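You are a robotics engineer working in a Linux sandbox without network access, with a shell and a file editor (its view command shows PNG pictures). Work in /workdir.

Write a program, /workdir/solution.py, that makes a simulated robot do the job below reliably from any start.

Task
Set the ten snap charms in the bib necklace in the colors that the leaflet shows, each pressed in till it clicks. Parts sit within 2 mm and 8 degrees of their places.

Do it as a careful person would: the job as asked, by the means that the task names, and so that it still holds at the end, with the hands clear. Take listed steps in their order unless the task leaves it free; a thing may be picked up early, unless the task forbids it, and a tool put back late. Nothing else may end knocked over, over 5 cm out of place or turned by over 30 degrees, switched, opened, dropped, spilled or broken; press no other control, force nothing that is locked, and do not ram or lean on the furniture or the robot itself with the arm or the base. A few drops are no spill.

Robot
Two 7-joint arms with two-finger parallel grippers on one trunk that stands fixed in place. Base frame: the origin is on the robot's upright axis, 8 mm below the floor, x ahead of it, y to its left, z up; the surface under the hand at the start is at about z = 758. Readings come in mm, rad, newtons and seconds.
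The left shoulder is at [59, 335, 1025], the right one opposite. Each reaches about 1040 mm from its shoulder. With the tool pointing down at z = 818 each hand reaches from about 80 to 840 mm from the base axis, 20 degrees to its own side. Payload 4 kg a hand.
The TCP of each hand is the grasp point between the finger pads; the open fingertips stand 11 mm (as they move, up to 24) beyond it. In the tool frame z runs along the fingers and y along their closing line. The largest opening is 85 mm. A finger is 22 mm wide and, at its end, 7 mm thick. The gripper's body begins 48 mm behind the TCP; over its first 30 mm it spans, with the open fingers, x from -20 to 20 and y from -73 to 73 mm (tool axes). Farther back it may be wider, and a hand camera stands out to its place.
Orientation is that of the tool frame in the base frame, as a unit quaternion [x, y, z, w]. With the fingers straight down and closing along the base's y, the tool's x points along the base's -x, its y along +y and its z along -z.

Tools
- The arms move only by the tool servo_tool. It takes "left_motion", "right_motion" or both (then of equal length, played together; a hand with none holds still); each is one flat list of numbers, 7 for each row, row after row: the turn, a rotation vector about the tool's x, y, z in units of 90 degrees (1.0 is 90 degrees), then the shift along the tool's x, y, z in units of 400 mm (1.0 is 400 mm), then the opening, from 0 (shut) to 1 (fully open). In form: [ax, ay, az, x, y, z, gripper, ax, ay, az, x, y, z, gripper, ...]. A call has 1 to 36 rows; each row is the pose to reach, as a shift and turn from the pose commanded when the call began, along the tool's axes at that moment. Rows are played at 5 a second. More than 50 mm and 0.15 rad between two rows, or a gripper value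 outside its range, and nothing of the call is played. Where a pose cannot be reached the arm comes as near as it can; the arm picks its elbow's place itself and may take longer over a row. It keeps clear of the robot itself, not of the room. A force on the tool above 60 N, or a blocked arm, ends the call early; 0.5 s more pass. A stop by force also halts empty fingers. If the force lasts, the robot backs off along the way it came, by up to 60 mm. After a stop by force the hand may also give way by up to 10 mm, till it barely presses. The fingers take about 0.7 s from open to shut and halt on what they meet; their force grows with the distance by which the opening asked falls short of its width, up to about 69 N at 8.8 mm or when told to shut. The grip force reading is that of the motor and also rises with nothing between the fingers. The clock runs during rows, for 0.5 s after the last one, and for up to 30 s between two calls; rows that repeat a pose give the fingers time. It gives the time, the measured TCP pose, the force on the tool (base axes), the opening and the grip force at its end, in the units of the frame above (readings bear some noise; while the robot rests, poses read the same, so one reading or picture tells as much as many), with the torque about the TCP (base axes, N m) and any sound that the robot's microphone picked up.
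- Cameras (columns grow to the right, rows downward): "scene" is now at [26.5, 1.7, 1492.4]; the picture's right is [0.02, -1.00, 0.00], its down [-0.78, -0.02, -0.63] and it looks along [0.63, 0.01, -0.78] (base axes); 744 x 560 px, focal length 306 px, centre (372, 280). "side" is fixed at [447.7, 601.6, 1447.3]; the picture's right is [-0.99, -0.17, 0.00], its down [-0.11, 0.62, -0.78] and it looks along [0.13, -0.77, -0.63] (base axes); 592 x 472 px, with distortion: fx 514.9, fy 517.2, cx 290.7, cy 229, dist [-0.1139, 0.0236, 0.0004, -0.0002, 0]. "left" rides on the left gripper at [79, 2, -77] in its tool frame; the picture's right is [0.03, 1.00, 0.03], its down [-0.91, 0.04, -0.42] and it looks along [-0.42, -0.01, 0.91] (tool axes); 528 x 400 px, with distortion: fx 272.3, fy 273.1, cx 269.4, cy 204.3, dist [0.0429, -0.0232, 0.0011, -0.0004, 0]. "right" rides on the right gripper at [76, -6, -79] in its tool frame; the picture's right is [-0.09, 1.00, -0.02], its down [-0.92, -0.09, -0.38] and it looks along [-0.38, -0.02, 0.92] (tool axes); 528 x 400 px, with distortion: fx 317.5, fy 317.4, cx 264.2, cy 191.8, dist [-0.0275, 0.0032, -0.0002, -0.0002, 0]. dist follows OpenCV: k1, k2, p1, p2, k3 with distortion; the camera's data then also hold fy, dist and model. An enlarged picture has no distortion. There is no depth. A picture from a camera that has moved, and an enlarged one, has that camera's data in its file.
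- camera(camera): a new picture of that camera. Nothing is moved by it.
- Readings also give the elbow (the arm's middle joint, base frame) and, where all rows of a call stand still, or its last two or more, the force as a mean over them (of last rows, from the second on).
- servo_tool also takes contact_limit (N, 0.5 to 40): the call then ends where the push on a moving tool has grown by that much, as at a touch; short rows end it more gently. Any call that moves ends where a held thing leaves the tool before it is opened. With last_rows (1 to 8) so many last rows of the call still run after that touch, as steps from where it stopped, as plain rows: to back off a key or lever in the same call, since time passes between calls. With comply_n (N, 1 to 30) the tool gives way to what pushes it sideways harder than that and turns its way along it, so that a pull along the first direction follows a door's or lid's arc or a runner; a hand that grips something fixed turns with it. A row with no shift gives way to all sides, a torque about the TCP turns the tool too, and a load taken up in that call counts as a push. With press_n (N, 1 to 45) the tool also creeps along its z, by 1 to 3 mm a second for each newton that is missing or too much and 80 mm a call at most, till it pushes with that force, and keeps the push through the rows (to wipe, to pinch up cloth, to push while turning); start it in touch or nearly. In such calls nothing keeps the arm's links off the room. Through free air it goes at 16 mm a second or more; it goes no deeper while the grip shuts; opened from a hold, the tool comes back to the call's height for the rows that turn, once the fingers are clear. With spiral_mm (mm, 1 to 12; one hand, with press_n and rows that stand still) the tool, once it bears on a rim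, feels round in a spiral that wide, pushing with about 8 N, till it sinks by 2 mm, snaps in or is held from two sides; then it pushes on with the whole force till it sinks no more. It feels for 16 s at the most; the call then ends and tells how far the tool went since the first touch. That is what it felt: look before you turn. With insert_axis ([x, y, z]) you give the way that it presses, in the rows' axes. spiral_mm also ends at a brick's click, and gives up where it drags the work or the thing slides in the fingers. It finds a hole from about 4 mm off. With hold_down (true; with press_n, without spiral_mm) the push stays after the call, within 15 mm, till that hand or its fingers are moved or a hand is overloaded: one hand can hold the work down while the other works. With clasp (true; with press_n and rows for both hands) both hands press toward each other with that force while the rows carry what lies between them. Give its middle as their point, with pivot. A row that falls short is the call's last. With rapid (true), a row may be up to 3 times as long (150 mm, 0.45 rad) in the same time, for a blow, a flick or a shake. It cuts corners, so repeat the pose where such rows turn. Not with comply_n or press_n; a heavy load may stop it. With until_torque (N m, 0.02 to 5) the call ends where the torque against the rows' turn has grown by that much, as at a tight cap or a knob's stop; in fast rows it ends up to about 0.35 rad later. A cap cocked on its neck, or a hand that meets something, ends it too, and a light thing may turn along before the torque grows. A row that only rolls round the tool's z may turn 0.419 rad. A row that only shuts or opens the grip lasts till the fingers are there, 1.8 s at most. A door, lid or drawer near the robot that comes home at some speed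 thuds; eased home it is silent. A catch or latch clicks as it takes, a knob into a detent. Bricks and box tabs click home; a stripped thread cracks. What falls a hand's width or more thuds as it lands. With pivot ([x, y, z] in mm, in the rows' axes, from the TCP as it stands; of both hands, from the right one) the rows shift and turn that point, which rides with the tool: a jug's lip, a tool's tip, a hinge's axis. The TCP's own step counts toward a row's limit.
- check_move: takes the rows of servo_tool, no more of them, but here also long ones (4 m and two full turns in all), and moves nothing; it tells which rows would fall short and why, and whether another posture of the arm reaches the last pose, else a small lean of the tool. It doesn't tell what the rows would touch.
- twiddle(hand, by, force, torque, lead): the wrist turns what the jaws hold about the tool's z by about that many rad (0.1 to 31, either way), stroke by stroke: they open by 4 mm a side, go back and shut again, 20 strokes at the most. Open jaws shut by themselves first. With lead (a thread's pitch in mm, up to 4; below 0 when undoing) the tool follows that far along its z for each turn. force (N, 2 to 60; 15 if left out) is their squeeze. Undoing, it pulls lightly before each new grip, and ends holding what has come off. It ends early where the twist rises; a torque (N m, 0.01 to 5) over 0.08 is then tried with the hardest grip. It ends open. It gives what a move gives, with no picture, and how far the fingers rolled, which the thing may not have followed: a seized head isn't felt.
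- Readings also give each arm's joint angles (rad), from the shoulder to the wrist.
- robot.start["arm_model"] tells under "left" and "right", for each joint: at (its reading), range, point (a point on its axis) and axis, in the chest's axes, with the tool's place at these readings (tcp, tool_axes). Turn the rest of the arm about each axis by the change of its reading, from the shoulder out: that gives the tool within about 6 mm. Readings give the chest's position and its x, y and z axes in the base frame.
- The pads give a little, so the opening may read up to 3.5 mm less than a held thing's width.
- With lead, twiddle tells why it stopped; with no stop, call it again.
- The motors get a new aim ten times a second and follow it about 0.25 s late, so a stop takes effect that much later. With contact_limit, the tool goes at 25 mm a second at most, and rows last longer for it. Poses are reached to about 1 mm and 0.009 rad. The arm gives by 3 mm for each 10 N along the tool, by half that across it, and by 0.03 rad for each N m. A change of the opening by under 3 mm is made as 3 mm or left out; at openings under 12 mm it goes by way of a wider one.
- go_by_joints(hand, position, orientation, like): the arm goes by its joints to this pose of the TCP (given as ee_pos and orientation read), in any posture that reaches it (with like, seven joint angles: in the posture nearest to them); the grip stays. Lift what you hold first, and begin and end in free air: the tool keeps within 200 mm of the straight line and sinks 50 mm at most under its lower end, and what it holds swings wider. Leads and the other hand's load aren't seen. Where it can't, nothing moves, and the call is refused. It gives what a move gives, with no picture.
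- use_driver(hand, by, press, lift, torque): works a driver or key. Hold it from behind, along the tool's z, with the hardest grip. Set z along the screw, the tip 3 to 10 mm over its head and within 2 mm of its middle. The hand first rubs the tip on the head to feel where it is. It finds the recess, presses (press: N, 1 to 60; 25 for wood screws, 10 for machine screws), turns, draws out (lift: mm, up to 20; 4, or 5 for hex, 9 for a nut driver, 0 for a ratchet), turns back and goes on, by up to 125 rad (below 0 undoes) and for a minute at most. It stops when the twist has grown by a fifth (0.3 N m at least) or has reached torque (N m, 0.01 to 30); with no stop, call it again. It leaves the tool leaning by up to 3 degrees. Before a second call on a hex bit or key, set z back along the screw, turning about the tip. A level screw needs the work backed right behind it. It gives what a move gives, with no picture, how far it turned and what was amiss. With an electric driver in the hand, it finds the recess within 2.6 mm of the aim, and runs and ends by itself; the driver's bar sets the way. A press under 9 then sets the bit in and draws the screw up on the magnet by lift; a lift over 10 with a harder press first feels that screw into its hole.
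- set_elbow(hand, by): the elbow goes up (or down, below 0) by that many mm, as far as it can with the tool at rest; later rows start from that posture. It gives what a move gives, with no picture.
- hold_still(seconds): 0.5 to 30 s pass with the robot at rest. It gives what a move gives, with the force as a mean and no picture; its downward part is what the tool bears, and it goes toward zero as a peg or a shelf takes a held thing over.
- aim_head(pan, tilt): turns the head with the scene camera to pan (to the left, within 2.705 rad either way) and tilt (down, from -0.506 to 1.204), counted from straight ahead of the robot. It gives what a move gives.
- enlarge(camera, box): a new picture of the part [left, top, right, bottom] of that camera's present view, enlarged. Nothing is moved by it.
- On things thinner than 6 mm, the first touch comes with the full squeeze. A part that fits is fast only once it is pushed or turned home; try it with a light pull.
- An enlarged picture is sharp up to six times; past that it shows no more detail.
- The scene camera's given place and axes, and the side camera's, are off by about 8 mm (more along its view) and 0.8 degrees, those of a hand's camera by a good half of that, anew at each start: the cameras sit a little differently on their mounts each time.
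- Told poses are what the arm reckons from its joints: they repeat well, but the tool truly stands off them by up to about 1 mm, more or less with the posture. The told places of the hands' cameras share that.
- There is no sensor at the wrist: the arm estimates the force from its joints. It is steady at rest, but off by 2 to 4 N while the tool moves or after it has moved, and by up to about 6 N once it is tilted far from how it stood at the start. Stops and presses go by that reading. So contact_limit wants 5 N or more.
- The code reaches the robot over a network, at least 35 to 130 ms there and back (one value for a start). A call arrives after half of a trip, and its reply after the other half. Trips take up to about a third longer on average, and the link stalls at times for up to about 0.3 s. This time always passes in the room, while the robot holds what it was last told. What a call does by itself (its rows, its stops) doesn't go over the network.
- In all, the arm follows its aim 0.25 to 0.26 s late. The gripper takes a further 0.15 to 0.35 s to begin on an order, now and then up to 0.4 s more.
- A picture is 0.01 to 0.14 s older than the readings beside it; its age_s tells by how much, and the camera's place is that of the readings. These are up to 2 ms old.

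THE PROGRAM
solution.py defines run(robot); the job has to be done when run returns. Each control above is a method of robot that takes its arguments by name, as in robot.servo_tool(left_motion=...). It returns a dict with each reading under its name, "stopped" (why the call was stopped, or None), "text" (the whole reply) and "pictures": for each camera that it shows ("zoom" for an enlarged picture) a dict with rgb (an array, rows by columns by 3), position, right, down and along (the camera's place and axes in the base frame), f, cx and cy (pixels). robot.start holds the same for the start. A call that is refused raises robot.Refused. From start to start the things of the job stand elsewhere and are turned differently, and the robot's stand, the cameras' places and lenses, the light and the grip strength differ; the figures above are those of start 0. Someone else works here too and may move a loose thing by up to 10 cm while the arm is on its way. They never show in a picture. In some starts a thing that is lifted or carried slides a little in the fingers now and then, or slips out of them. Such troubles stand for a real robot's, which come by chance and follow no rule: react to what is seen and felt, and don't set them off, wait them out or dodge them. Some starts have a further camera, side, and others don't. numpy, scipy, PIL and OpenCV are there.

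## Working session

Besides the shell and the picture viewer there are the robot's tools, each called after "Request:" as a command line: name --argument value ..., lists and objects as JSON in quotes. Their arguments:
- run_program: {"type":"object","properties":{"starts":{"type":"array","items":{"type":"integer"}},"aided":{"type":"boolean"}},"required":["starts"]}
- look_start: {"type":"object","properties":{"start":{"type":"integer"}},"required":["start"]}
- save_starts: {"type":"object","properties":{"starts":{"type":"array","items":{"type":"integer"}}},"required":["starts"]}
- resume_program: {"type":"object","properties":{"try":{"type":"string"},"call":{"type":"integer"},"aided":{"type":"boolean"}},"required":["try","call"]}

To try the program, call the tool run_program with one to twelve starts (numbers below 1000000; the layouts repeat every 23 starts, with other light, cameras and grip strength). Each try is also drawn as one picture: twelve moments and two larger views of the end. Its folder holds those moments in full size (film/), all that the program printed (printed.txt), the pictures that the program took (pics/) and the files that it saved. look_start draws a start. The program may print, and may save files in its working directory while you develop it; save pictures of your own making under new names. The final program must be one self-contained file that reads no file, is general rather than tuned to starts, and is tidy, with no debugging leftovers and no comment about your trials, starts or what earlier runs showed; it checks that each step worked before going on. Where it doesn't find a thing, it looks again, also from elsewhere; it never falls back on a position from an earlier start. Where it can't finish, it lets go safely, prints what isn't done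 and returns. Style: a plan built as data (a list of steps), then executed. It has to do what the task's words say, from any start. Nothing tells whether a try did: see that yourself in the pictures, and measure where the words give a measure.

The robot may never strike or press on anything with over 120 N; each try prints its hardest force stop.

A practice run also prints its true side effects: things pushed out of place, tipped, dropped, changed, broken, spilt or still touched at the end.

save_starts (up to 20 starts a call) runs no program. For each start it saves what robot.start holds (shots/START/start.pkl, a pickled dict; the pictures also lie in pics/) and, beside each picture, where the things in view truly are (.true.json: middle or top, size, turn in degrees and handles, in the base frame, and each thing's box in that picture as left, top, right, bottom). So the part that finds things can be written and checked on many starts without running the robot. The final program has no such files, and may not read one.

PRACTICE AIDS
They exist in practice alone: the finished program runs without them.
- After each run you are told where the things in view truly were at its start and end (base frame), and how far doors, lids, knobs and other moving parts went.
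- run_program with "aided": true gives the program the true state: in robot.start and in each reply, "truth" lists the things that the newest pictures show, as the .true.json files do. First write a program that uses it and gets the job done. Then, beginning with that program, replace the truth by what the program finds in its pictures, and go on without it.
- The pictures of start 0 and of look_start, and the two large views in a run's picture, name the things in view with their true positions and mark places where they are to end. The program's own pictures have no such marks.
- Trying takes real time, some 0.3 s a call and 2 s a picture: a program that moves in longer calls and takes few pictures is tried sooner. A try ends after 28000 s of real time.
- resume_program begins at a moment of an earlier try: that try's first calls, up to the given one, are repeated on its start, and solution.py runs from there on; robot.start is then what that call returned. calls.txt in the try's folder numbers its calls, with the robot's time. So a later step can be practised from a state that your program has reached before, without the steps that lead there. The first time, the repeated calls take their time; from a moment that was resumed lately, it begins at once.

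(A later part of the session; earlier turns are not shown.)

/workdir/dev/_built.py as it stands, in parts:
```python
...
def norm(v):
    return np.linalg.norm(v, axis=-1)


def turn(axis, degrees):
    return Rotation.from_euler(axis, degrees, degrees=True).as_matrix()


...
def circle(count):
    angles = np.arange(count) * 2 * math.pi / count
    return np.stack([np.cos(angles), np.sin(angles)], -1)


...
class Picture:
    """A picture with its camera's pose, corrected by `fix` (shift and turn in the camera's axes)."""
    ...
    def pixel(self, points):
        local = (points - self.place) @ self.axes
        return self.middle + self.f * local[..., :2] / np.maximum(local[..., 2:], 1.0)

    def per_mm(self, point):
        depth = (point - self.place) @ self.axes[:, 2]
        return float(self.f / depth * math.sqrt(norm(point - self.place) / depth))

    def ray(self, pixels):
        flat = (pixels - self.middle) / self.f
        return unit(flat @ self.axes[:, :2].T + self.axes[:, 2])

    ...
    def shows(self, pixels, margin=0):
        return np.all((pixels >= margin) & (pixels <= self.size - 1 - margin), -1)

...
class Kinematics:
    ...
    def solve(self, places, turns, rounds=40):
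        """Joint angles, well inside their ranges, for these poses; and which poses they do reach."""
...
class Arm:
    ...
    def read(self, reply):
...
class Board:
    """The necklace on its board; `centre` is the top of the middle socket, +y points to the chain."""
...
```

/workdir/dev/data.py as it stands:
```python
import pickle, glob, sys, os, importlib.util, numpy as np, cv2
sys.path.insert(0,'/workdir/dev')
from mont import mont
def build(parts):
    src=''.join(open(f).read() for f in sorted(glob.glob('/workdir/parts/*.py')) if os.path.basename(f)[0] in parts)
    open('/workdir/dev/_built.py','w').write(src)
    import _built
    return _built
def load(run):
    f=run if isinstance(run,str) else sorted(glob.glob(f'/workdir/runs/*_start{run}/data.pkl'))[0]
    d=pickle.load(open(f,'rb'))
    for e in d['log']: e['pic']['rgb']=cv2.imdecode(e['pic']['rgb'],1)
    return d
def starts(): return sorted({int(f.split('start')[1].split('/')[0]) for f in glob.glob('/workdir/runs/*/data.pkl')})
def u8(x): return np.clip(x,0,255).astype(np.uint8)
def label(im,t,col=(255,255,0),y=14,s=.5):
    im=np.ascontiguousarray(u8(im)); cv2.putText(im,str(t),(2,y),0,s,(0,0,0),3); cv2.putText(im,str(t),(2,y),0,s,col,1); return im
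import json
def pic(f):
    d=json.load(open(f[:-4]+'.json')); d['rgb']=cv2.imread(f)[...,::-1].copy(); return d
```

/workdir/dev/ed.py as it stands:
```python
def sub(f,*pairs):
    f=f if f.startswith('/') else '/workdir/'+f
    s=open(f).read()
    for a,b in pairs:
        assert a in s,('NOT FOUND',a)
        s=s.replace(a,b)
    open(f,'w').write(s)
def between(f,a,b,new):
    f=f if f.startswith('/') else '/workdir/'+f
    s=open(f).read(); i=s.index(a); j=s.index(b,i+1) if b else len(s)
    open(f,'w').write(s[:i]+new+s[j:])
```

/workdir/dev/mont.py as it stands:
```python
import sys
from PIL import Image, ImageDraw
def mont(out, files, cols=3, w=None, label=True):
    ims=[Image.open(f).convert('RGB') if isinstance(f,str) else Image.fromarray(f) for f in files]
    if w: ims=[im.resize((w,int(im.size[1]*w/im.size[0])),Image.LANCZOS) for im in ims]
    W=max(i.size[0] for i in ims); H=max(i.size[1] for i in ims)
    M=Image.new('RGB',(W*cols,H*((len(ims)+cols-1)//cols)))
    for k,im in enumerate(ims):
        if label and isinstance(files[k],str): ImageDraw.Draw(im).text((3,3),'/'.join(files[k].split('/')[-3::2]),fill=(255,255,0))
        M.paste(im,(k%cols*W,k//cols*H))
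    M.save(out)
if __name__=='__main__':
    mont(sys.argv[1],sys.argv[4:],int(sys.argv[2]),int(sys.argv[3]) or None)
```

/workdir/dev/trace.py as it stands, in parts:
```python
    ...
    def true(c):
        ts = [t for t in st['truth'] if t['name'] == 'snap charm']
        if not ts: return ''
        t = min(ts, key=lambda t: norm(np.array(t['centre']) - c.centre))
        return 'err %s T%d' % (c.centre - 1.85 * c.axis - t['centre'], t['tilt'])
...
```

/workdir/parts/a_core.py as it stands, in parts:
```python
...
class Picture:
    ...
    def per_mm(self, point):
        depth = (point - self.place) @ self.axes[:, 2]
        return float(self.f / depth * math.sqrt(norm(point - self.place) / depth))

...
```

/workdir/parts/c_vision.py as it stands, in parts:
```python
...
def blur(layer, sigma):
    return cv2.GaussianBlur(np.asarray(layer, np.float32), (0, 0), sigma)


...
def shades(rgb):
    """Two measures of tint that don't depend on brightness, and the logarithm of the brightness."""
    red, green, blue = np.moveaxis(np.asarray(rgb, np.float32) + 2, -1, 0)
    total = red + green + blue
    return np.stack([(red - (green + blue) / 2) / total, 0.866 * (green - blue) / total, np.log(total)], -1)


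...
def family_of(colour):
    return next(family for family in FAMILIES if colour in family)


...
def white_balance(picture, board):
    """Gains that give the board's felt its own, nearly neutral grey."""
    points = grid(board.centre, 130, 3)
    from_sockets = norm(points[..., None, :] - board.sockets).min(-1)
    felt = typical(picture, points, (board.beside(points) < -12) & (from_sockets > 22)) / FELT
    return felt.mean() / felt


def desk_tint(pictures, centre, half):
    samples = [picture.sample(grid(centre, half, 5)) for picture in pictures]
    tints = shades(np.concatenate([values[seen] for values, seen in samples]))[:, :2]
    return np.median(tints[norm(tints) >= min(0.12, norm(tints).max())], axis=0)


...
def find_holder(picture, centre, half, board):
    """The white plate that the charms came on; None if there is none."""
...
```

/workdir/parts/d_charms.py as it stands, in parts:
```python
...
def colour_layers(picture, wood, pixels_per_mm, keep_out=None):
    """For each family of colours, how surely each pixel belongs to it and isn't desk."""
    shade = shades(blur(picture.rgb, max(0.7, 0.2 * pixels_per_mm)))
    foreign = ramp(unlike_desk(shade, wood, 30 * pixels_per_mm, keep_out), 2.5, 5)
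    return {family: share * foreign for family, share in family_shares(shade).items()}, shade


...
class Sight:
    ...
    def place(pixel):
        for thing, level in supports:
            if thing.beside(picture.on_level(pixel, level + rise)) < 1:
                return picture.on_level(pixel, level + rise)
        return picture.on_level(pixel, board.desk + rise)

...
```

```bash
cd /workdir && cat > dev/mkcases.py <<'E'
# rebuild fit cases from the logs of runs 19/20 and from the stored data
import sys,re; sys.path.insert(0,'/workdir/dev')
from data import *
from dataclasses import asdict
S=build('abcd')
vec=lambda s:np.array([float(v) for v in s.split()])
os.makedirs('cases',exist_ok=True)
for d in sorted(glob.glob('runs/020_*'))+['runs/019_start1']:
    zs=sorted(glob.glob(d+'/pics/*_zoom.png'),key=lambda f:int(os.path.basename(f).split('_')[0]))
    ns=[int(l.split()[0]) for l in open(d+'/calls.txt') if 'enlarge' in l]; P=dict(zip(ns,zs))
    L=open(d+'/log.txt').read().split('\n'); cams=[]; cases=[]; holder=None
    sides=sorted({l.split()[3] for l in L if ' fit ' in l})
    for l in L:
        w=l.split()
        if len(w)<3: continue
        n=int(w[0]); br=re.findall(r'\[(.*?)\]',l)
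        if w[2]=='survey':
            m=re.search(r'\] (\S+) (\S+) ',l); board=S.Board(vec(br[0]),float(m[1]),float(m[2]))
            if len(cams) and cams[-1][0]==2 and (holder is None or S.norm(holder.centre-vec(br[1]))>2):
                wide=S.Picture(pic(P[n-2]),cams[-1][1],cams[-1][2]); holder=S.find_holder(wide,np.array([670.,0,752]),np.array([300.,540]),board)
        if w[2]=='calib':
            k=int(w[3]); fix=vec(br[0])/[1,1,1,57,57,57]; b=S.Board(vec(br[1]),board.yaw,float(w[-3]))
            ps=[S.Picture(pic(P[i]),fix) for i in [i for i in ns if i<=n][-k:]]
            g=S.white_balance(ps[0 if k>2 else -1],b)
            for p in ps: p.rgb*=g
            cams.append((k,fix,g,S.desk_tint(ps,np.append(b.centre[:2],b.desk),(170,380)),ps[0].place[1]>b.centre[1]))
        if w[2]=='fit' and 'err' in l:
            k=int(w[4]); hands=[c for c in cams if c[0]>2]; cam=hands[0] if len(hands)==1 else hands[w[3]=='right']
            m=re.search(r'tilt (\S+) az (\S+) tr (\S+) .* T(\d+)',l); ax=S.turn('z',float(m[2]))@S.turn('y',float(m[1]))@S.UP
            fs=[P[i] for i in [i for i in ns if i<=n][-k:]]
            ps=[S.Picture(pic(f),cam[1]) for f in fs]; rs=[p.ray(p.size/2) for p in ps]
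            M=[np.eye(3)-np.outer(r,r) for r in rs]; near=np.linalg.solve(sum(M),sum(a@p.place for a,p in zip(M,ps)))
            c=dict(kind='fit',n=n,files=['/workdir/'+f for f in fs],fix=cam[1],gains=cam[2],wood=cam[3],near=near,colour=w[5],board=asdict(board),holder=holder and asdict(holder),
                   truth=dict(centre=vec(br[0])-1.85*ax-vec(br[1]),tilt=int(m[4])),side=w[3])
            if k==3 and cases and len(cases[-1]['files'])==2: cases.pop()
            cases.append(c)
    pickle.dump(cases,open('cases/'+os.path.basename(d)+'.pkl','wb')); print(d,len(cases))
cal=pickle.load(open('dev/cal.pkl','rb'))
os.makedirs('cases/pics',exist_ok=True)
for s in starts():
    o=cal[s]
    if o['fix'] is None: continue
    L=[e for e in load(s)['log'] if e['tag']=='charm']; cases=[]
    for k in sorted({e['k'] for e in L}):
        es=[e for e in L if e['k']==k]; t=es[0]['t']; fs=[]
        ls=[S.colour_layers(S.Picture(e['pic'],o['fix'],o['g']),o['wood'],6)[0] for e in es]
        col=max(S.COLOURS,key=lambda n:sum(l[S.family_of(n)][150:250,214:314].sum() for l in ls))
        for i,e in enumerate(es):
            f=f'/workdir/cases/pics/{s}_{k}_{i}'; cv2.imwrite(f+'.png',e['pic']['rgb'][...,::-1]); fs.append(f+'.png')
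            json.dump({a:np.asarray(e['pic'][a]).tolist() for a in ('position','right','down','along','f','cx','cy')},open(f+'.json','w'))
        cases.append(dict(kind='fit',n=k,files=fs,fix=o['fix'],gains=o['g'],wood=o['wood'],near=np.array(t['centre'])+[2.,-2,5],colour=col,board=o['board'],holder=o['holder'],truth=t,side='x'))
    pickle.dump(cases,open(f'cases/016_start{s}.pkl','wb')); print(s,len(cases),end='; ')
E
python dev/mkcases.py; python - <<'E'
import sys; sys.path.insert(0,'/workdir/dev')
from data import *
S=build('abcd'); np.set_printoptions(precision=2,suppress=True,linewidth=200)
for s,n in ((13,235),(22,440),(22,1490)):
    c=[c for c in pickle.load(open(f'/workdir/cases/020_start{s}.pkl','rb')) if c['n']==n][0]
    p=S.Picture(pic(c['files'][0]),c['fix'],c['gains']); u=p.pixel(c['truth']['centre']+[0,0,3]).astype(int); print(c['gains'],c['wood'])
    for dy in (-70,-35,-20,0,20,35,70): print(dy,p.raw[u[1]+dy,u[0]],S.shades(p.rgb[u[1]+dy,u[0]]))
E
```

```text
runs/020_start0 10
runs/020_start13 14
runs/020_start17 18
runs/020_start18 22
runs/020_start2 13
runs/020_start22 52
runs/020_start3 11
runs/020_start9 15
runs/019_start1 10
1 10; 2 10; 3 10; 4 10; 5 10; 6 10; 8 10; 9 10; 10 10; 11 10; 12 10; 13 10; [0.97 0.98 1.05] [0.24 0.17]
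-70 [255 122  51] [0.38 0.13 6.06]
-35 [254 187 219] [ 0.06 -0.06  6.5 ]
-20 [253 207 229] [ 0.03 -0.05  6.54]
0 [255 237 246] [ 0.   -0.03  6.61]
20 [251 238 244] [-0.   -0.03  6.61]
35 [255 229 241] [ 0.01 -0.03  6.6 ]
70 [254 194  68] [0.22 0.2  6.24]
[0.96 1.01 1.04] [0.27 0.06]
-70 [96 39 20] [0.39 0.1  5.06]
-35 [223 117 141] [ 0.17 -0.05  6.18]
-20 [247 174 200] [ 0.07 -0.05  6.44]
0 [248 204 219] [ 0.03 -0.03  6.52]
20 [252 212 227] [ 0.02 -0.03  6.55]
35 [251 214 226] [ 0.02 -0.02  6.55]
70 [238 127  84] [0.27 0.08 6.11]
[0.96 1.01 1.04] [0.27 0.06]
-70 [189  91  66] [0.29 0.06 5.85]
-35 [240 226 147] [0.06 0.1  6.42]
-20 [242 233 188] [0.03 0.05 6.5 ]
0 [244 239 201] [0.01 0.04 6.54]
20 [243 236 200] [0.01 0.04 6.53]
35 [240 233 201] [0.01 0.03 6.52]
70 [239 142  88] [0.24 0.09 6.15]
```

```bash
cd /workdir && cat >> dev/data.py <<'E'
def cases(kind='fit',pat='*'):
    out=[]
    for f in sorted(glob.glob(f'/workdir/cases/{pat}.pkl')+glob.glob(f'/workdir/runs/{pat}/cases.pkl')):
        name=os.path.basename(f)[:-4] if '/cases/' in f else f.split('/')[-2]
        if '/runs/' in f: zs=sorted(glob.glob(os.path.dirname(f)+'/pics/*_zoom.png'),key=lambda f:int(os.path.basename(f).split('_')[0]))
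        for c in pickle.load(open(f,'rb')):
            if c['kind']==kind:
                if 'files' not in c: c['files']=[zs[i] for i in c['idx']]
                c['name']=name.replace('_start','/').lstrip('0')+':%d'%c['n']; out.append(c)
    return out
E
cat > dev/t_tone.py <<'E'
import sys; sys.path.insert(0,'/workdir/dev')
from data import *
S=build('abcd')
caps={k:[] for k in list(S.COLOURS)+['bg']}
for c in cases():
    if c['truth']['tilt']>5 or S.norm(c['truth']['centre']-c['near'])>20: continue
    for f in c['files']:
        p=S.Picture(pic(f),c['fix']); m=np.array(c['truth']['centre'])+[0,0,3.]; u=p.pixel(m+[0,0,1.5]); k=p.per_mm(m); im=S.blur(p.raw,1.2)
        if not p.shows(u,22*k): continue
        col=c['colour']
        for key,rs in ((col,(1,2.5,4)),('bg',(20,))):
            q=(u+np.concatenate([S.circle(7)*r*k for r in rs])).astype(int)
            caps[key].append(np.hstack([im[q[:,1],q[:,0]],np.tile(c['gains'],(len(q),1))]))
pickle.dump(caps,open('dev/caps.pkl','wb'))
E
python dev/t_tone.py; cat > dev/t_tone2.py <<'E'
import sys; sys.path.insert(0,'/workdir/dev')
from data import *
S=build('abcd'); caps=pickle.load(open('dev/caps.pkl','rb'))
def ex(k,top): return lambda v:np.minimum(v,k)-(top-k)*np.log(1-np.maximum(v-k,0)/(top-k))
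ims=[]
for name,f in (('none',lambda v:v),('170/262',ex(170,262)),('120/265',ex(120,265))):
    im=np.zeros((560,640,3),np.uint8)
    for key in ['bg']+list(S.COLOURS):
        if not caps[key]: continue
        a=np.concatenate(caps[key]); t=S.shades(f(a[:,:3])*a[:,3:])
        col=dict(bg=(130,130,130),yellow=(255,255,0),teal=(0,255,200),blue=(60,90,255),purple=(180,60,255),pink=(255,150,200),red=(255,0,0))[key]
        x=np.clip(290+t[:,0]*560,0,639).astype(int); y=np.clip(280-t[:,1]*700,0,559).astype(int); im[y,x]=col
    cv2.drawMarker(im,(290,280),(255,255,255),0,8); ims.append(label(im,name))
mont('view/w.png',ims,3)
E
python dev/t_tone2.py
```

```text
(no output)
```

View /workdir/view/w.png

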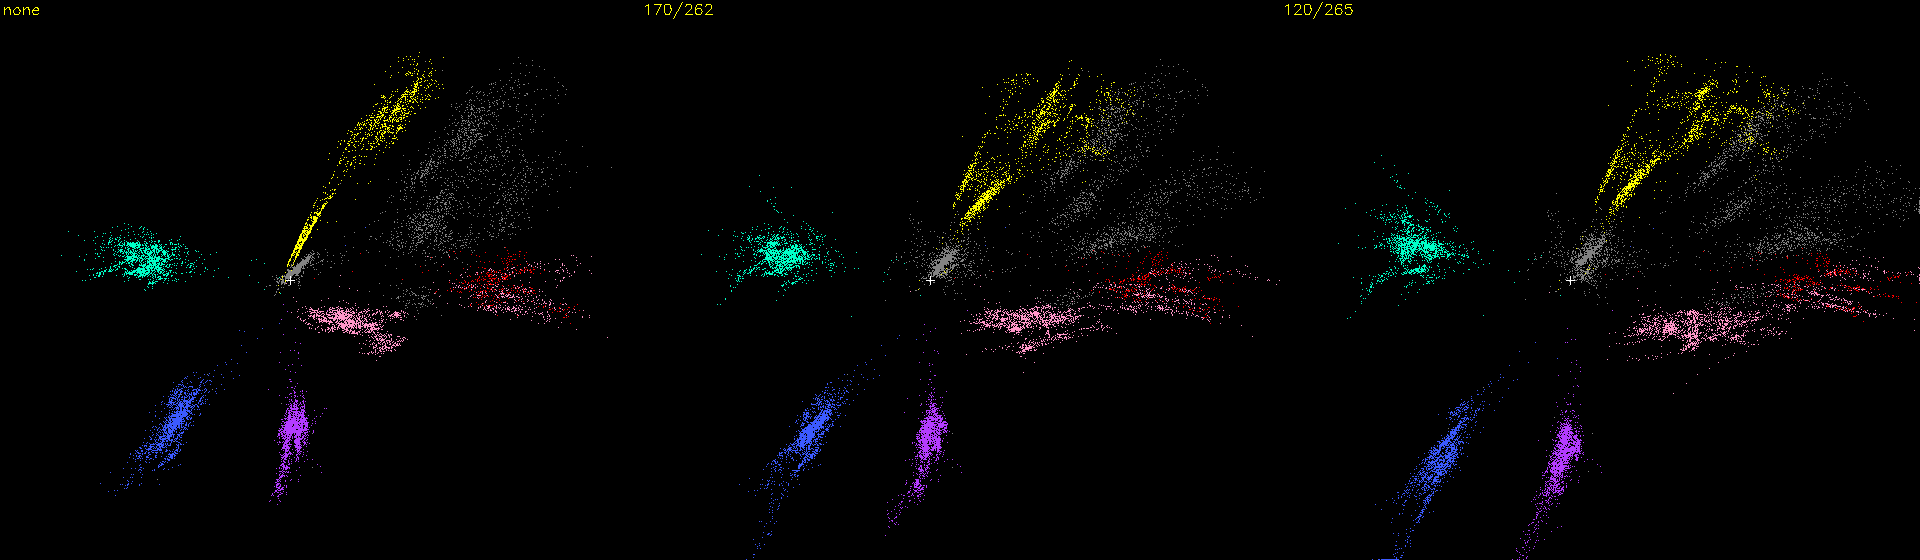

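```bash
cd /workdir && python - <<'E'
import sys; sys.path.insert(0,'/workdir/dev')
from ed import *
sub('dev/mkcases.py',("near=np.linalg.solve(sum(M),sum(a@p.place for a,p in zip(M,ps)))","near=np.linalg.solve(sum(M)+np.diag([0,0,.01]),sum(a@p.place for a,p in zip(M,ps))+[0,0,.01*(board.desk+10)])"))
sub('parts/a_core.py',("depth = (point - self.place) @ self.axes[:, 2]\n","depth = max((point - self.place) @ self.axes[:, 2], 1.0)\n"))
E
python dev/mkcases.py >/dev/null; time python dev/t_fit.py
```

```text
16/12:7  pink pink T180 tilt 180 trust 0.61 col 0.61 edge 0.56 [-1.  -0.3 -0.3]
16/13:3  pink pink T180 tilt 180 trust 0.32 col 0.32 edge 0.44 [ 1.5 -0.2  0.3]
16/2:8  pink pink T180 tilt 180 trust 0.61 col 0.61 edge 0.55 [ 1.7 -0.7 -0.3]
20/17:218 JUNK teal pink T180 tilt 30 trust 0.35 col 0.35 edge 0.08 [  43.4 -180.9    0.1]
20/17:292 JUNK teal pink T0 tilt 90 trust 0.25 col 0.25 edge 0.08 [ 162.4 -427.8  -22.7]
20/17:372 JUNK teal pink T180 tilt 30 trust 0.35 col 0.35 edge 0.07 [  44.5 -182.2    0.6]
20/17:414 JUNK teal yellow T180 tilt 31 trust 0.41 col 0.41 edge 0.11 [  39.7 -195.5    1.3]
20/17:486  teal teal T180 tilt 180 trust 0.71 col 0.71 edge 0.57 [-1.3  1.6 -0.8]
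20/18:91 JUNK teal teal T180 tilt 96 trust 0.56 col 0.56 edge 0.18 [  35.3 -664.     0.2]
20/18:119  teal teal T0 tilt 55 trust 0.82 col 0.82 edge 0.58 [  4.3 -11.9  -8.6]
20/18:162  purple purple T0 tilt 31 trust 0.96 col 0.96 edge 0.58 [ 1.7 -0.1 -0.3]
20/18:461 JUNK blue yellow T0 tilt 126 trust 0.00 col 0.00 edge 0.06 [ 265.8 -274.5  -19.7]
20/18:503 JUNK blue yellow T0 tilt 142 trust 0.00 col 0.00 edge 0.03 [ 281.1 -299.7  -20. ]
20/18:541 JUNK blue pink T0 tilt 88 trust 0.47 col 0.47 edge 0.21 [ 265.6 -225.1  -22.2]
20/18:588 JUNK blue blue T0 tilt 32 trust 0.51 col 0.51 edge 0.26 [ 330.2 -249.3  -23.2]
20/18:631 JUNK blue yellow T0 tilt 125 trust 0.00 col 0.00 edge 0.05 [ 256.1 -269.6  -19.4]
20/18:678 JUNK blue teal T0 tilt 33 trust 0.46 col 0.46 edge 0.15 [ 339.3 -303.4  -22.9]
20/18:722 JUNK blue pink T0 tilt 90 trust 0.32 col 0.32 edge 0.14 [ 246.8 -232.6  -22.1]
20/18:772 JUNK blue pink T0 tilt 34 trust 0.43 col 0.43 edge 0.02 [ 347.1 -335.9  -24. ]
20/18:852  pink pink T180 tilt 180 trust 0.36 col 0.36 edge 0.61 [-0.2  0.8 -1.6]
20/22:460  pink pink T180 tilt 180 trust 0.45 col 0.45 edge 0.58 [ 0.5  0.9 -0.9]
20/22:473  pink pink T180 tilt 180 trust 0.52 col 0.52 edge 0.59 [ 0.4  0.9 -0.5]
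20/22:491  pink pink T180 tilt 180 trust 0.45 col 0.45 edge 0.58 [-0.1  1.3 -0.7]
20/22:509  pink pink T180 tilt 180 trust 0.46 col 0.46 edge 0.58 [-0.   1.4 -0.8]
20/22:526 JUNK red pink T0 tilt 31 trust 0.35 col 0.35 edge 0.03 [ 31.7 -53.8   0.1]
20/22:546 JUNK red yellow T0 tilt 90 trust 0.35 col 0.35 edge 0.18 [215.4  23.5 -17.6]
20/22:564 JUNK red pink T0 tilt 51 trust 0.47 col 0.47 edge 0.28 [-44.7  77.3 -16.9]
20/22:593 JUNK red pink T0 tilt 94 trust 0.38 col 0.38 edge 0.29 [19.6 41.6  3.8]
20/22:613 JUNK red pink T0 tilt 56 trust 0.39 col 0.39 edge 0.33 [-36.8 -29.3 -18.2]
20/22:632 JUNK red pink T0 tilt 31 trust 0.42 col 0.42 edge 0.12 [-24.3  76.5   1.6]
20/22:674  yellow yellow T180 tilt 180 trust 0.62 col 0.62 edge 0.43 [0.1 1.3 0.2]
20/22:970  yellow yellow T180 tilt 180 trust 0.52 col 0.52 edge 0.61 [-0.2  1.5 -0.9]
20/22:1127 JUNK yellow yellow T0 tilt 32 trust 0.50 col 0.50 edge 0.15 [-155.   639.5  -21.9]
20/22:1400 JUNK yellow yellow T90 tilt 180 trust 0.00 col 0.00 edge 0.04 [12.6 37.7 -0.4]
20/22:1424 JUNK yellow yellow T0 tilt 32 trust 0.36 col 0.36 edge 0.07 [174.7 241.9 -20. ]
20/9:427 JUNK pink yellow T180 tilt 141 trust 0.00 col 0.00 edge 0.04 [27.1 33.4  4.1]
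0 200 err [0. 0. 0.] [0.6 0.6 0.8] dtilt 2.2 col/edge pct [87.1 93.2 95.8 42.  50.5 58.1] famchg 0
31 27 err [0.3 0.3 0.4] [0.6 0.7 0.8] dtilt 0.8 col/edge pct [82.8 89.3 94.8 48.6 49.3 57.3] famchg 0
90 18 err [0.4 0.3 0.3] [0.4 0.6 0.4] dtilt 0.9 col/edge pct [82.2 83.8 88.8 47.3 47.5 51. ] famchg 0
180 16 err [ 0.2  0.7 -0.5] [1.  0.7 0.5] dtilt 0.0 col/edge pct [32.5 35.3 60.8 43.3 43.5 57.5] famchg 0
time 0.7
real	1m41.873s
user	3m18.092s
sys	0m0.787s
```

```bash
cd /workdir && python dev/t_fit.py 020_start18:119:162:852:588 016_start13:3 020_start22:460:674:613:593:1490 020_start13:235 | tail -1
```

```text
time 0.8
```

View /workdir/view/a.png

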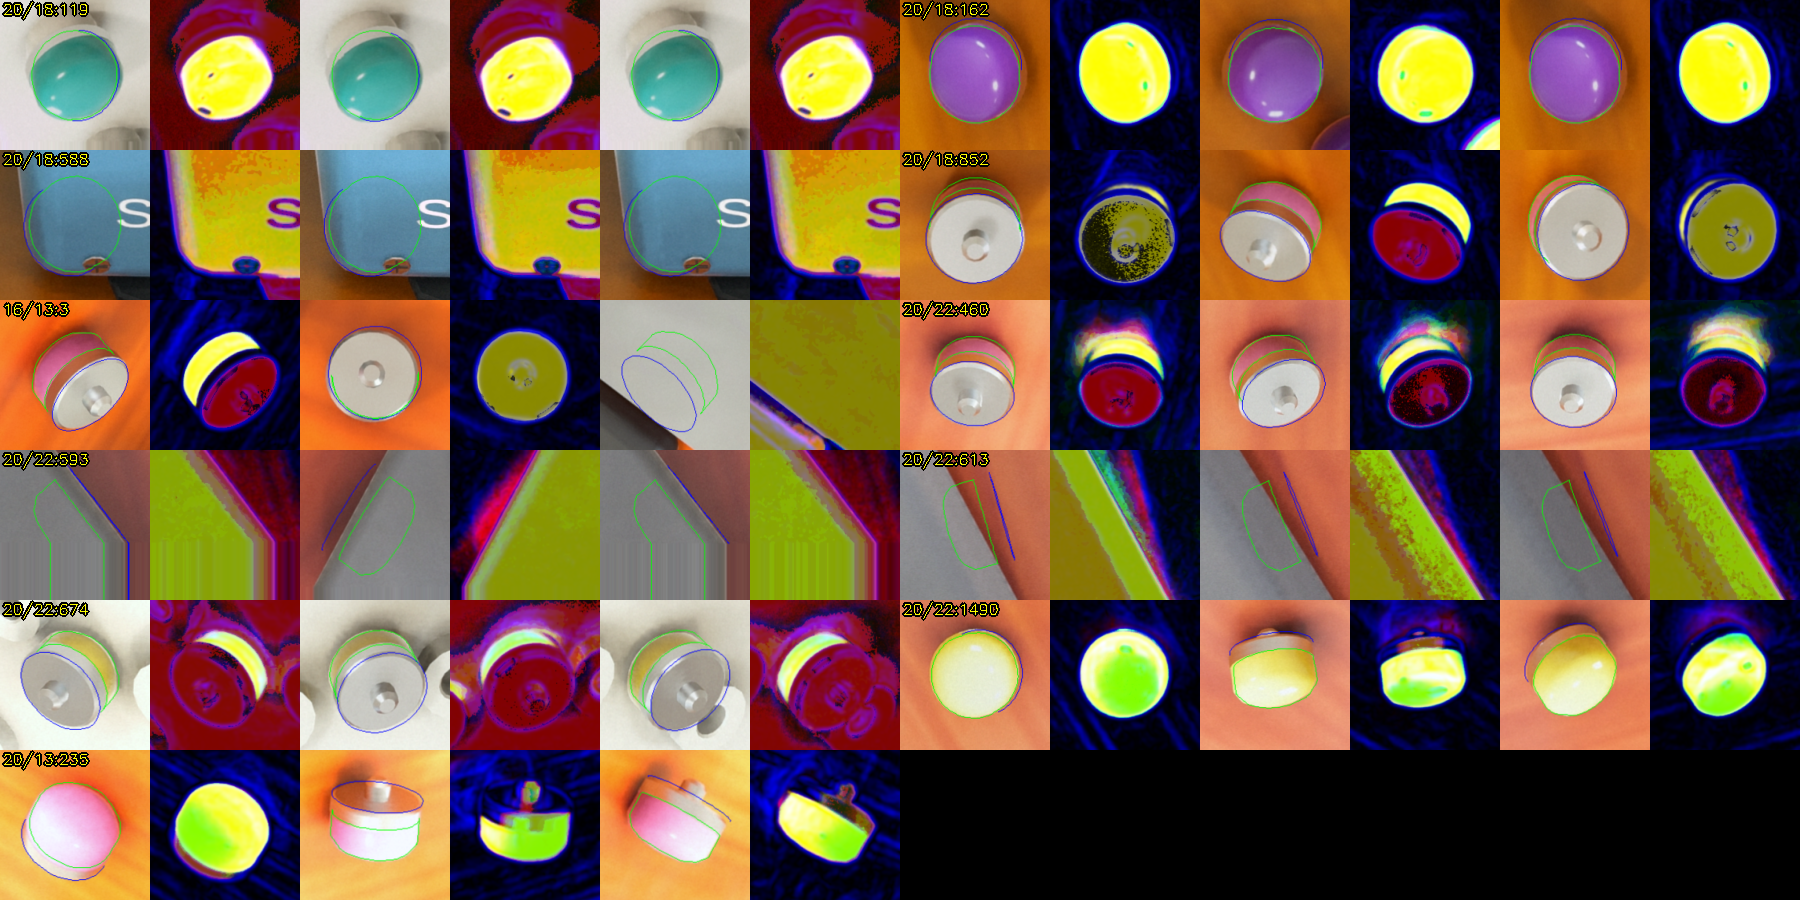

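```bash
cd /workdir && cat > dev/mkspots.py <<'E'
import sys,re; sys.path.insert(0,'/workdir/dev')
from data import *
from dataclasses import asdict
S=build('abcd')
vec=lambda s:np.array([float(v) for v in s.split()])
def truth(s):
    T={}
    for f in glob.glob(f'/workdir/shots/{s}/pics/*.true.json'):
        d=json.load(open(f)); d=d if isinstance(d,list) else d.get('things',d)
        for t in d:
            if t['name']=='snap charm': T[tuple(t['centre'])]=t
    return list(T.values())
for d in sorted(glob.glob('runs/020_*')):
    zs=sorted(glob.glob(d+'/pics/*_zoom.png'),key=lambda f:int(os.path.basename(f).split('_')[0]))
    ns=[int(l.split()[0]) for l in open(d+'/calls.txt') if 'enlarge' in l]; P=dict(zip(ns,zs)); fix=None
    for l in open(d+'/log.txt'):
        w=l.split(); br=re.findall(r'\[(.*?)\]',l); n=int(w[0])
        if w[2]=='calib' and w[3]=='2': fix=vec(br[0])/[1,1,1,57,57,57]
        if w[2]=='survey' and fix is not None:
            m=re.search(r'\] (\S+) (\S+) ',l); b=S.Board(vec(br[0]),float(m[1]),float(m[2]))
            ps=[S.Picture(pic(P[i]),fix) for i in (n-1,n-2)]; g=S.white_balance(ps[0],b)
            for p in ps: p.rgb*=g
            wood=S.desk_tint(ps,np.append(b.centre[:2],b.desk),(170,380))
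            h=S.find_holder(ps[1],b.centre+[0,220,0],np.array([200.,200]),b)
            c=dict(kind='spot',n=n,files=['/workdir/'+P[n]],wide='/workdir/'+P[n-2],fix=fix,gains=g,wood=wood,board=asdict(b),holder=asdict(h),truth=truth(int(d.split('start')[1])))
            pickle.dump([c],open('cases/s'+os.path.basename(d)+'.pkl','wb')); break
cal=pickle.load(open('dev/cal.pkl','rb'))
for s in starts():
    o=cal[s]; d=load(s); fs=[]
    for tag in ('holder','wide'):
        e=[e for e in d['log'] if e['tag']==tag][0]
        f=f'/workdir/cases/pics/{s}_{tag}'; cv2.imwrite(f+'.png',e['pic']['rgb'][...,::-1]); fs.append(f+'.png')
        json.dump({a:np.asarray(e['pic'][a]).tolist() for a in ('position','right','down','along','f','cx','cy')},open(f+'.json','w'))
    b=S.Board(**o['board']); wood=S.desk_tint([S.Picture(pic(fs[1]),o['hfix'],o['hg'])],np.array([600,0,b.desk]),(170,400))
    pickle.dump([dict(kind='spot',n=0,files=fs[:1],wide=fs[1],fix=o['hfix'],gains=o['hg'],wood=wood,board=o['board'],holder=o['holder'],truth=[e['t'] for e in d['log'] if e['tag']=='charm' and e['roll']==0])],open(f'cases/s016_start{s}.pkl','wb'))
E
python dev/mkspots.py; cat > dev/t_hard.py <<'E'
import sys; sys.path.insert(0,'/workdir/dev')
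from data import *
S=build('abcd'); ims=[]
for c in cases('spot',(sys.argv+['*'])[1]):
    p=S.Picture(pic(c['files'][0]),c['fix'],c['gains'])
    for t in c['truth']:
        if t['tilt']>40 and p.shows(p.pixel(np.array(t['centre'],float))):
            ims.append(label(cv2.resize(cv2.getRectSubPix(u8(p.rgb),(80,80),tuple(p.pixel(np.array(t['centre'],float)))),(240,240),interpolation=cv2.INTER_CUBIC),c['name']+' %d'%t['tilt']))
mont('view/w.png',ims[:28],7)
E
python dev/t_hard.py
```

```text
(no output)
```

View /workdir/view/w.png

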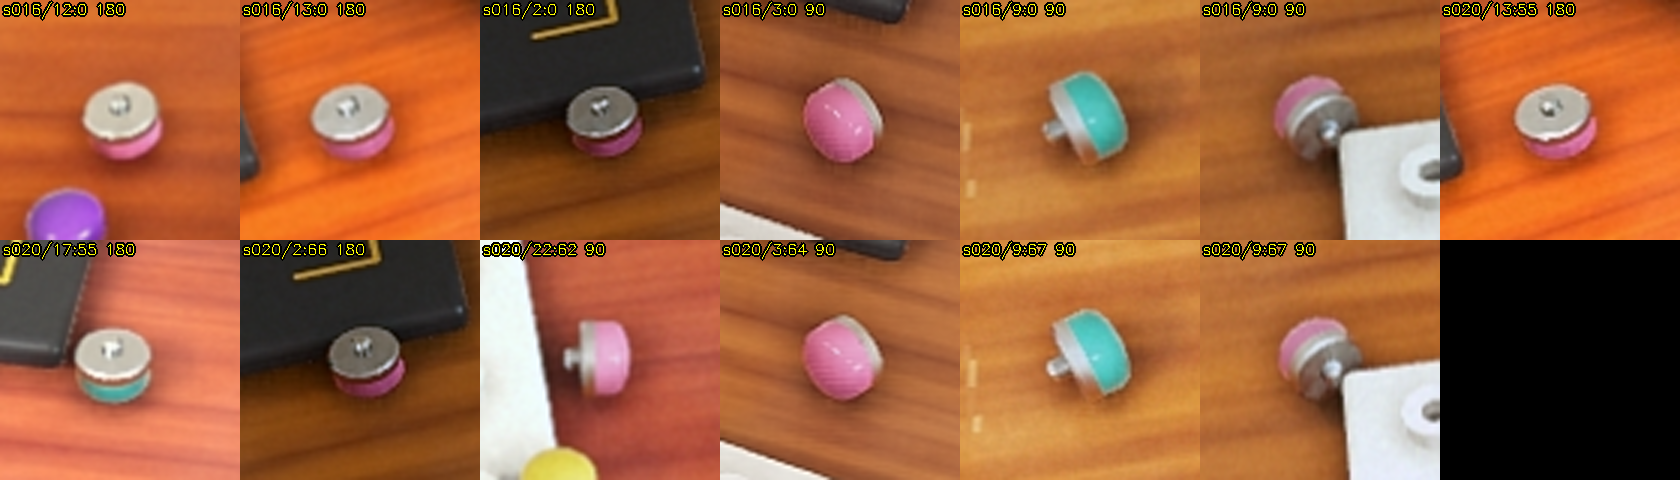

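```bash
cd /workdir && grep -h " push " runs/020_start{0,13,3,22}/log.txt | awk 'NR%3==0' | cut -c1-200; N=2 python dev/t_fit.py | grep -v JUNK | grep -v T180
```

```text
 148   223 push True 0.7/0.4:5/3 0.6/0.3:8/3 0.5/0.3:11/1 -0.3/0.4:15/1 -0.2/0.1:2/0
 243   374 push True 1.2/0.1:7/4 1.1/0.1:12/2 0.2/0.6:16/4 0.2/0.3:3/2
 350   537 push True 1.3/0.7:4/2 1.2/0.4:7/1 1.1/0.7:11/0 0.1/0.4:14/1 0.1/0.4:2/2
 120   173 push True 1.8/0.5:5/2 1.7/0.6:9/1 1.6/0.6:13/1 0.6/1.1:15/0 0.7/0.9:2/1
 337   509 push True 1.9/0.4:4/3 1.8/0.1:7/3 1.7/0.1:11/3 0.9/0.8:14/1 1.0/0.4:1/1
 442   666 push True 2.6/0.5:6/0 2.5/0.3:10/1 2.3/0.2:15/1 1.5/0.5:17/2 1.6/0.2:2/4
  89   124 push True 0.7/0.3:4/2 0.6/0.2:8/3 0.5/0.3:12/2 -0.5/0.9:16/2 -0.5/0.5:2/3
 190   275 push True 1.0/0.6:6/2 0.9/0.4:11/1 -0.2/0.3:17/1 -0.2/0.3:3/1
 295   427 push True 1.5/0.4:6/2 1.4/0.2:11/1 0.2/0.4:16/2 0.2/0.3:2/1
 432   635 push True 0.5/0.1:4/2 0.3/0.2:11/1 -0.8/0.5:15/2 -0.8/0.3:3/1
 169   246 push True 0.4/0.3:4/2 0.3/0.2:7/1 0.2/0.3:11/1 0.1/0.3:15/2 -0.6/0.5:16/2 -0.5/0.2:2/2
 276   410 push True 0.7/0.4:3/1 0.6/0.1:8/1 0.4/0.2:14/1 -0.7/0.6:18/2 -0.7/0.3:3/4
16/2:4  teal teal T31 tilt 0 trust 0.78 col 0.78 edge 0.50 [ 1.8 -1.2  0.3]
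16/8:4  pink pink T31 tilt 0 trust 0.81 col 0.81 edge 0.48 [0.4 0.2 0.8]
20/18:119  teal teal T0 tilt 55 trust 0.82 col 0.82 edge 0.58 [  4.3 -11.9  -8.6]
20/18:162  purple purple T0 tilt 31 trust 0.96 col 0.96 edge 0.58 [ 1.7 -0.1 -0.3]
0 200 err [0.  0.1 0.1] [0.7 0.6 0.8] dtilt 2.2 col/edge pct [87.1 93.4 95.8 42.  50.6 59.5] famchg 0
31 27 err [0.3 0.3 0.5] [0.7 0.7 0.7] dtilt 7.9 col/edge pct [77.5 81.2 94.9 47.7 49.7 55.6] famchg 0
90 18 err [0.5 0.3 0.3] [0.5 0.6 0.5] dtilt 1.0 col/edge pct [82.8 84.  89.6 45.6 45.7 51.1] famchg 0
180 16 err [ 0.2  0.8 -0.4] [1.  0.6 0.5] dtilt 0.0 col/edge pct [44.4 46.  57.2 45.2 49.9 58.5] famchg 0
time 0.5
```

```bash
cd /workdir && python - <<'E'
import json,glob
for s in (17,):
    T={}
    for f in glob.glob(f'/workdir/shots/{s}/pics/*.true.json'):
        d=json.load(open(f)); d=d if isinstance(d,list) else d.get('things',d)
        for t in d: T[t['name']]=t
    for k,t in T.items(): print(k,t.get('centre'),t.get('size'))
E
cat > /tmp/v.py <<'E'
import sys; sys.path.insert(0,'/workdir/dev')
from data import *
fs=[c['files'][0] for c in cases('spot','s020_start17')+cases('spot','s020_start2')]+[c['wide'] for c in cases('spot','s020_start17')]
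mont('view/w.png',fs,3,660)
E
python /tmp/v.py; awk '$1>=486 && $1<=495' runs/020_start17/log.txt | cut -c1-200; grep "^ 143" runs/020_start17/log.txt | tail -1
```

```text
necklace board [626.0, -167.0, 755.0] [194.0, 211.0, 27.0]
snap charm [674.0, 45.0, 762.0] [19.0, 19.0, 16.0]
charm holder [678.0, 66.0, 749.0] [86.0, 191.0, 17.0]
order slip [714.0, 427.0, 741.0] [112.0, 79.0, 1.0]
leaflet [862.0, -311.0, 936.0] [300.0, 214.0, 389.0]
 486   749 fit right 3 teal [861.2  24.6 746.2] tilt 180 az -180 tr 0.75 err [-0.8  1.6 -1. ] T180
 486   749 grasp right False cost 15.7 lean 54 yaw 4 side 0 open 28 [-8.   0.  21.9] clear [1.7 2.8]
 494   762   lower 0 [-0.2 -1.5 -1.3]
 143   208 SETBACK the hand met something: stopped in row 2 (right hand): the force on the tool changed by as much as was asked; the commanded pose now lies on the row's line, as far along as the tool got
```

View /workdir/view/w.png

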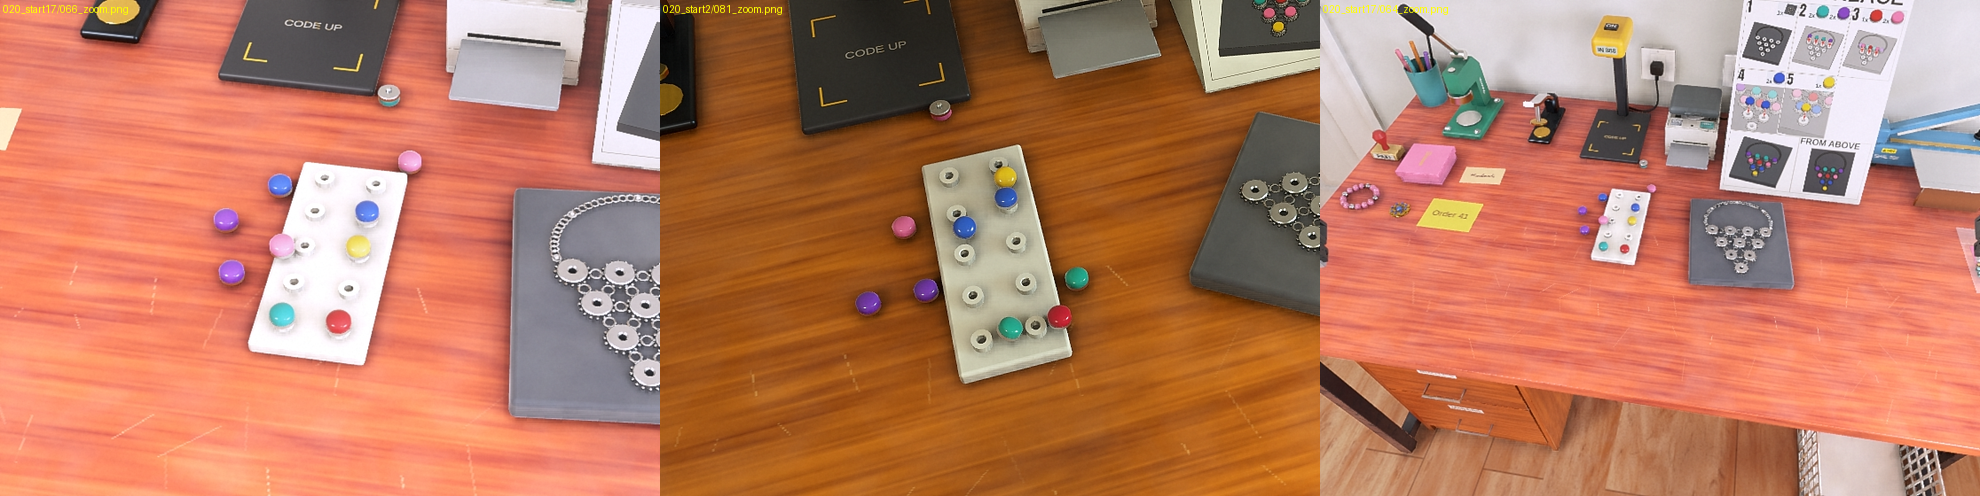

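```bash
cd /workdir && cat > dev/lays.py <<'E'
import sys,glob,re,numpy as np
np.set_printoptions(precision=0,suppress=True)
vec=lambda s:np.array([float(v) for v in s.split()])
for run in sys.argv[1:]:
  for d in sorted(glob.glob(f'/workdir/runs/{int(run):03d}_*')):
    L=open(d+'/log.txt').read().split('\n')
    for i,l in enumerate(L):
        if ' lay ' in l:
            fit=[x for x in L[:i] if ' fit ' in x][-1]; held=[x for x in L[:i] if ' held ' in x and 'lam' in x][-1]
            t=int(re.search(r'tilt (\d+)',fit)[1]); T=re.search(r' T(\d+)',fit)
            if T and abs(t-int(T[1]))>12: continue
            nx=[x for x in L[i:] if ' fit ' in x][:1]
            if not nx: continue
            print(d.split('start')[1],l.split()[0],'was',t,re.search(r'\[.*lam \S+',held)[0],re.sub(r' side.*\]','',l[l.index('lean'):]),'->',re.search(r'tilt.*tr \S+',nx[0])[0],nx[0].split()[-1],'moved',vec(re.search(r'\[(.*?)\]',nx[0])[1])-vec(re.search(r'\[(.*?)\]',l)[1]))
E
python dev/lays.py 20; awk '$1>=406 && $1<=428' runs/020_start9/log.txt | cut -c1-200
```

```text
13 214 was 180 [-9.7 -0.  20.7] lam -126 lean -20 yaw -12 tilt 106 -> tilt 141 az 154 tr 0.60 T90 moved [-11.   4. -21.]
17 496 was 180 [-8.3 -0.  22.3] lam -126 lean -20 yaw -6 tilt 106 -> tilt 89 az 178 tr 0.91 T90 moved [-10.   2. -20.]
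17 520 was 88 [-8.3  0.  19.6] lam -34 lean 0 yaw -11 tilt 34 -> tilt 30 az 172 tr 0.97 T31 moved [ -8.   1. -21.]
18 215 was 91 [ 1.4 -0.  22.2] lam 80 lean 45 yaw 98 tilt 35 -> tilt 0 az 0 tr 0.97 T0 moved [ -2.  11. -17.]
18 859 was 180 [ 8.5  0.  22.2] lam 145 lean 40 yaw 94 tilt 105 -> tilt 89 az 99 tr 0.87 T90 moved [ -6.  17. -18.]
18 882 was 89 [ 4.3  0.  23.7] lam 89 lean 50 yaw 94 tilt 39 -> tilt 0 az 0 tr 0.95 T0 moved [ -1.  12. -16.]
2 359 was 180 [-7.9  0.  23. ] lam -126 lean -20 yaw -24 tilt 106 -> tilt 89 az 156 tr 0.93 T90 moved [-11.   3. -19.]
2 386 was 88 [-6.   0.  22.4] lam -66 lean -30 yaw -84 tilt 36 -> tilt 0 az 0 tr 0.96 T0 moved [ -1.  14. -18.]
22 424 was 89 [-5.8  0.  21.5] lam -43 lean -10 yaw -2 tilt 33 -> tilt 140 az 9 tr 0.59 T31 moved [-10.   2. -22.]
22 682 was 180 [-8.2 -0.  23.1] lam -126 lean -20 yaw 34 tilt 106 -> tilt 135 az -121 tr 0.70 T90 moved [-12. -11. -17.]
22 980 was 180 [ 7.5 -0.  22.2] lam 145 lean 40 yaw -101 tilt 105 -> tilt 180 az -180 tr 0.57 T0 moved [ -3.   2. -19.]
3 367 was 89 [-6.   0.  21.4] lam -51 lean -20 yaw -62 tilt 31 -> tilt 29 az 117 tr 0.95 T31 moved [ -7.  11. -19.]
9 295 was 90 [ 5.5  0.  20.8] lam 55 lean 20 yaw 92 tilt 35 -> tilt 0 az 0 tr 0.96 T0 moved [  0.   9. -20.]
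9 393 was 89 [-5.9  0.  21.4] lam 119 lean 30 yaw 78 tilt 89 -> tilt 90 az 79 tr 0.88 T90 moved [  1.   5. -23.]
9 415 was 90 [ 3.5 -0.  22. ] lam 90 lean 50 yaw 63 tilt 40 -> tilt 151 az 86 tr 0.00 T180 moved [ 25.   5. -48.]
9 451 was 180 [ 8.1  0.  23. ] lam 145 lean 40 yaw 78 tilt 105 -> tilt 27 az 90 tr 0.95 T31 moved [ -3.   8. -19.]
 406   625 fit left 3 pink [599.4 219.5 756.1] tilt 90 az 80 tr 0.85 err [0.1 0.6 0.1] T90
 406   625 grasp left False cost 6.8 lean -0 yaw 80 side 0 open 28 [ 4.  -0.  22.8] clear [ 8.3 75.7]
 409   632 refind [ 0.7  0.1 -0.1] 0.93 err [0.7 0.7 0. ] T90
 413   637   lower 0 [ 0.8  0.2 -0.8]
 415   641 held False [ 3.5 -0.  22. ] lam 90 w -0.7
 415   641 lay cost 5.2 lean 50 yaw 63 side 0 open 25 [591.3 203.  773.3] tilt 40
 418   646   lower 0 [0.1 0.6 0.1]
 420   649 views ['2.1', '0.4', '0.3']
 425   659 fit left 2 pink [616.4 208.1 725.8] tilt 151 az 86 tr 0.00 err [ 33.3  19.2 -27.6] T180
 427   661 fit left 3 pink [582.  190.4 753.9] tilt 153 az 89 tr 0.46 err [-1.   1.5  0.5] T180
 427   661 SETBACK no charm is where one was seen
```

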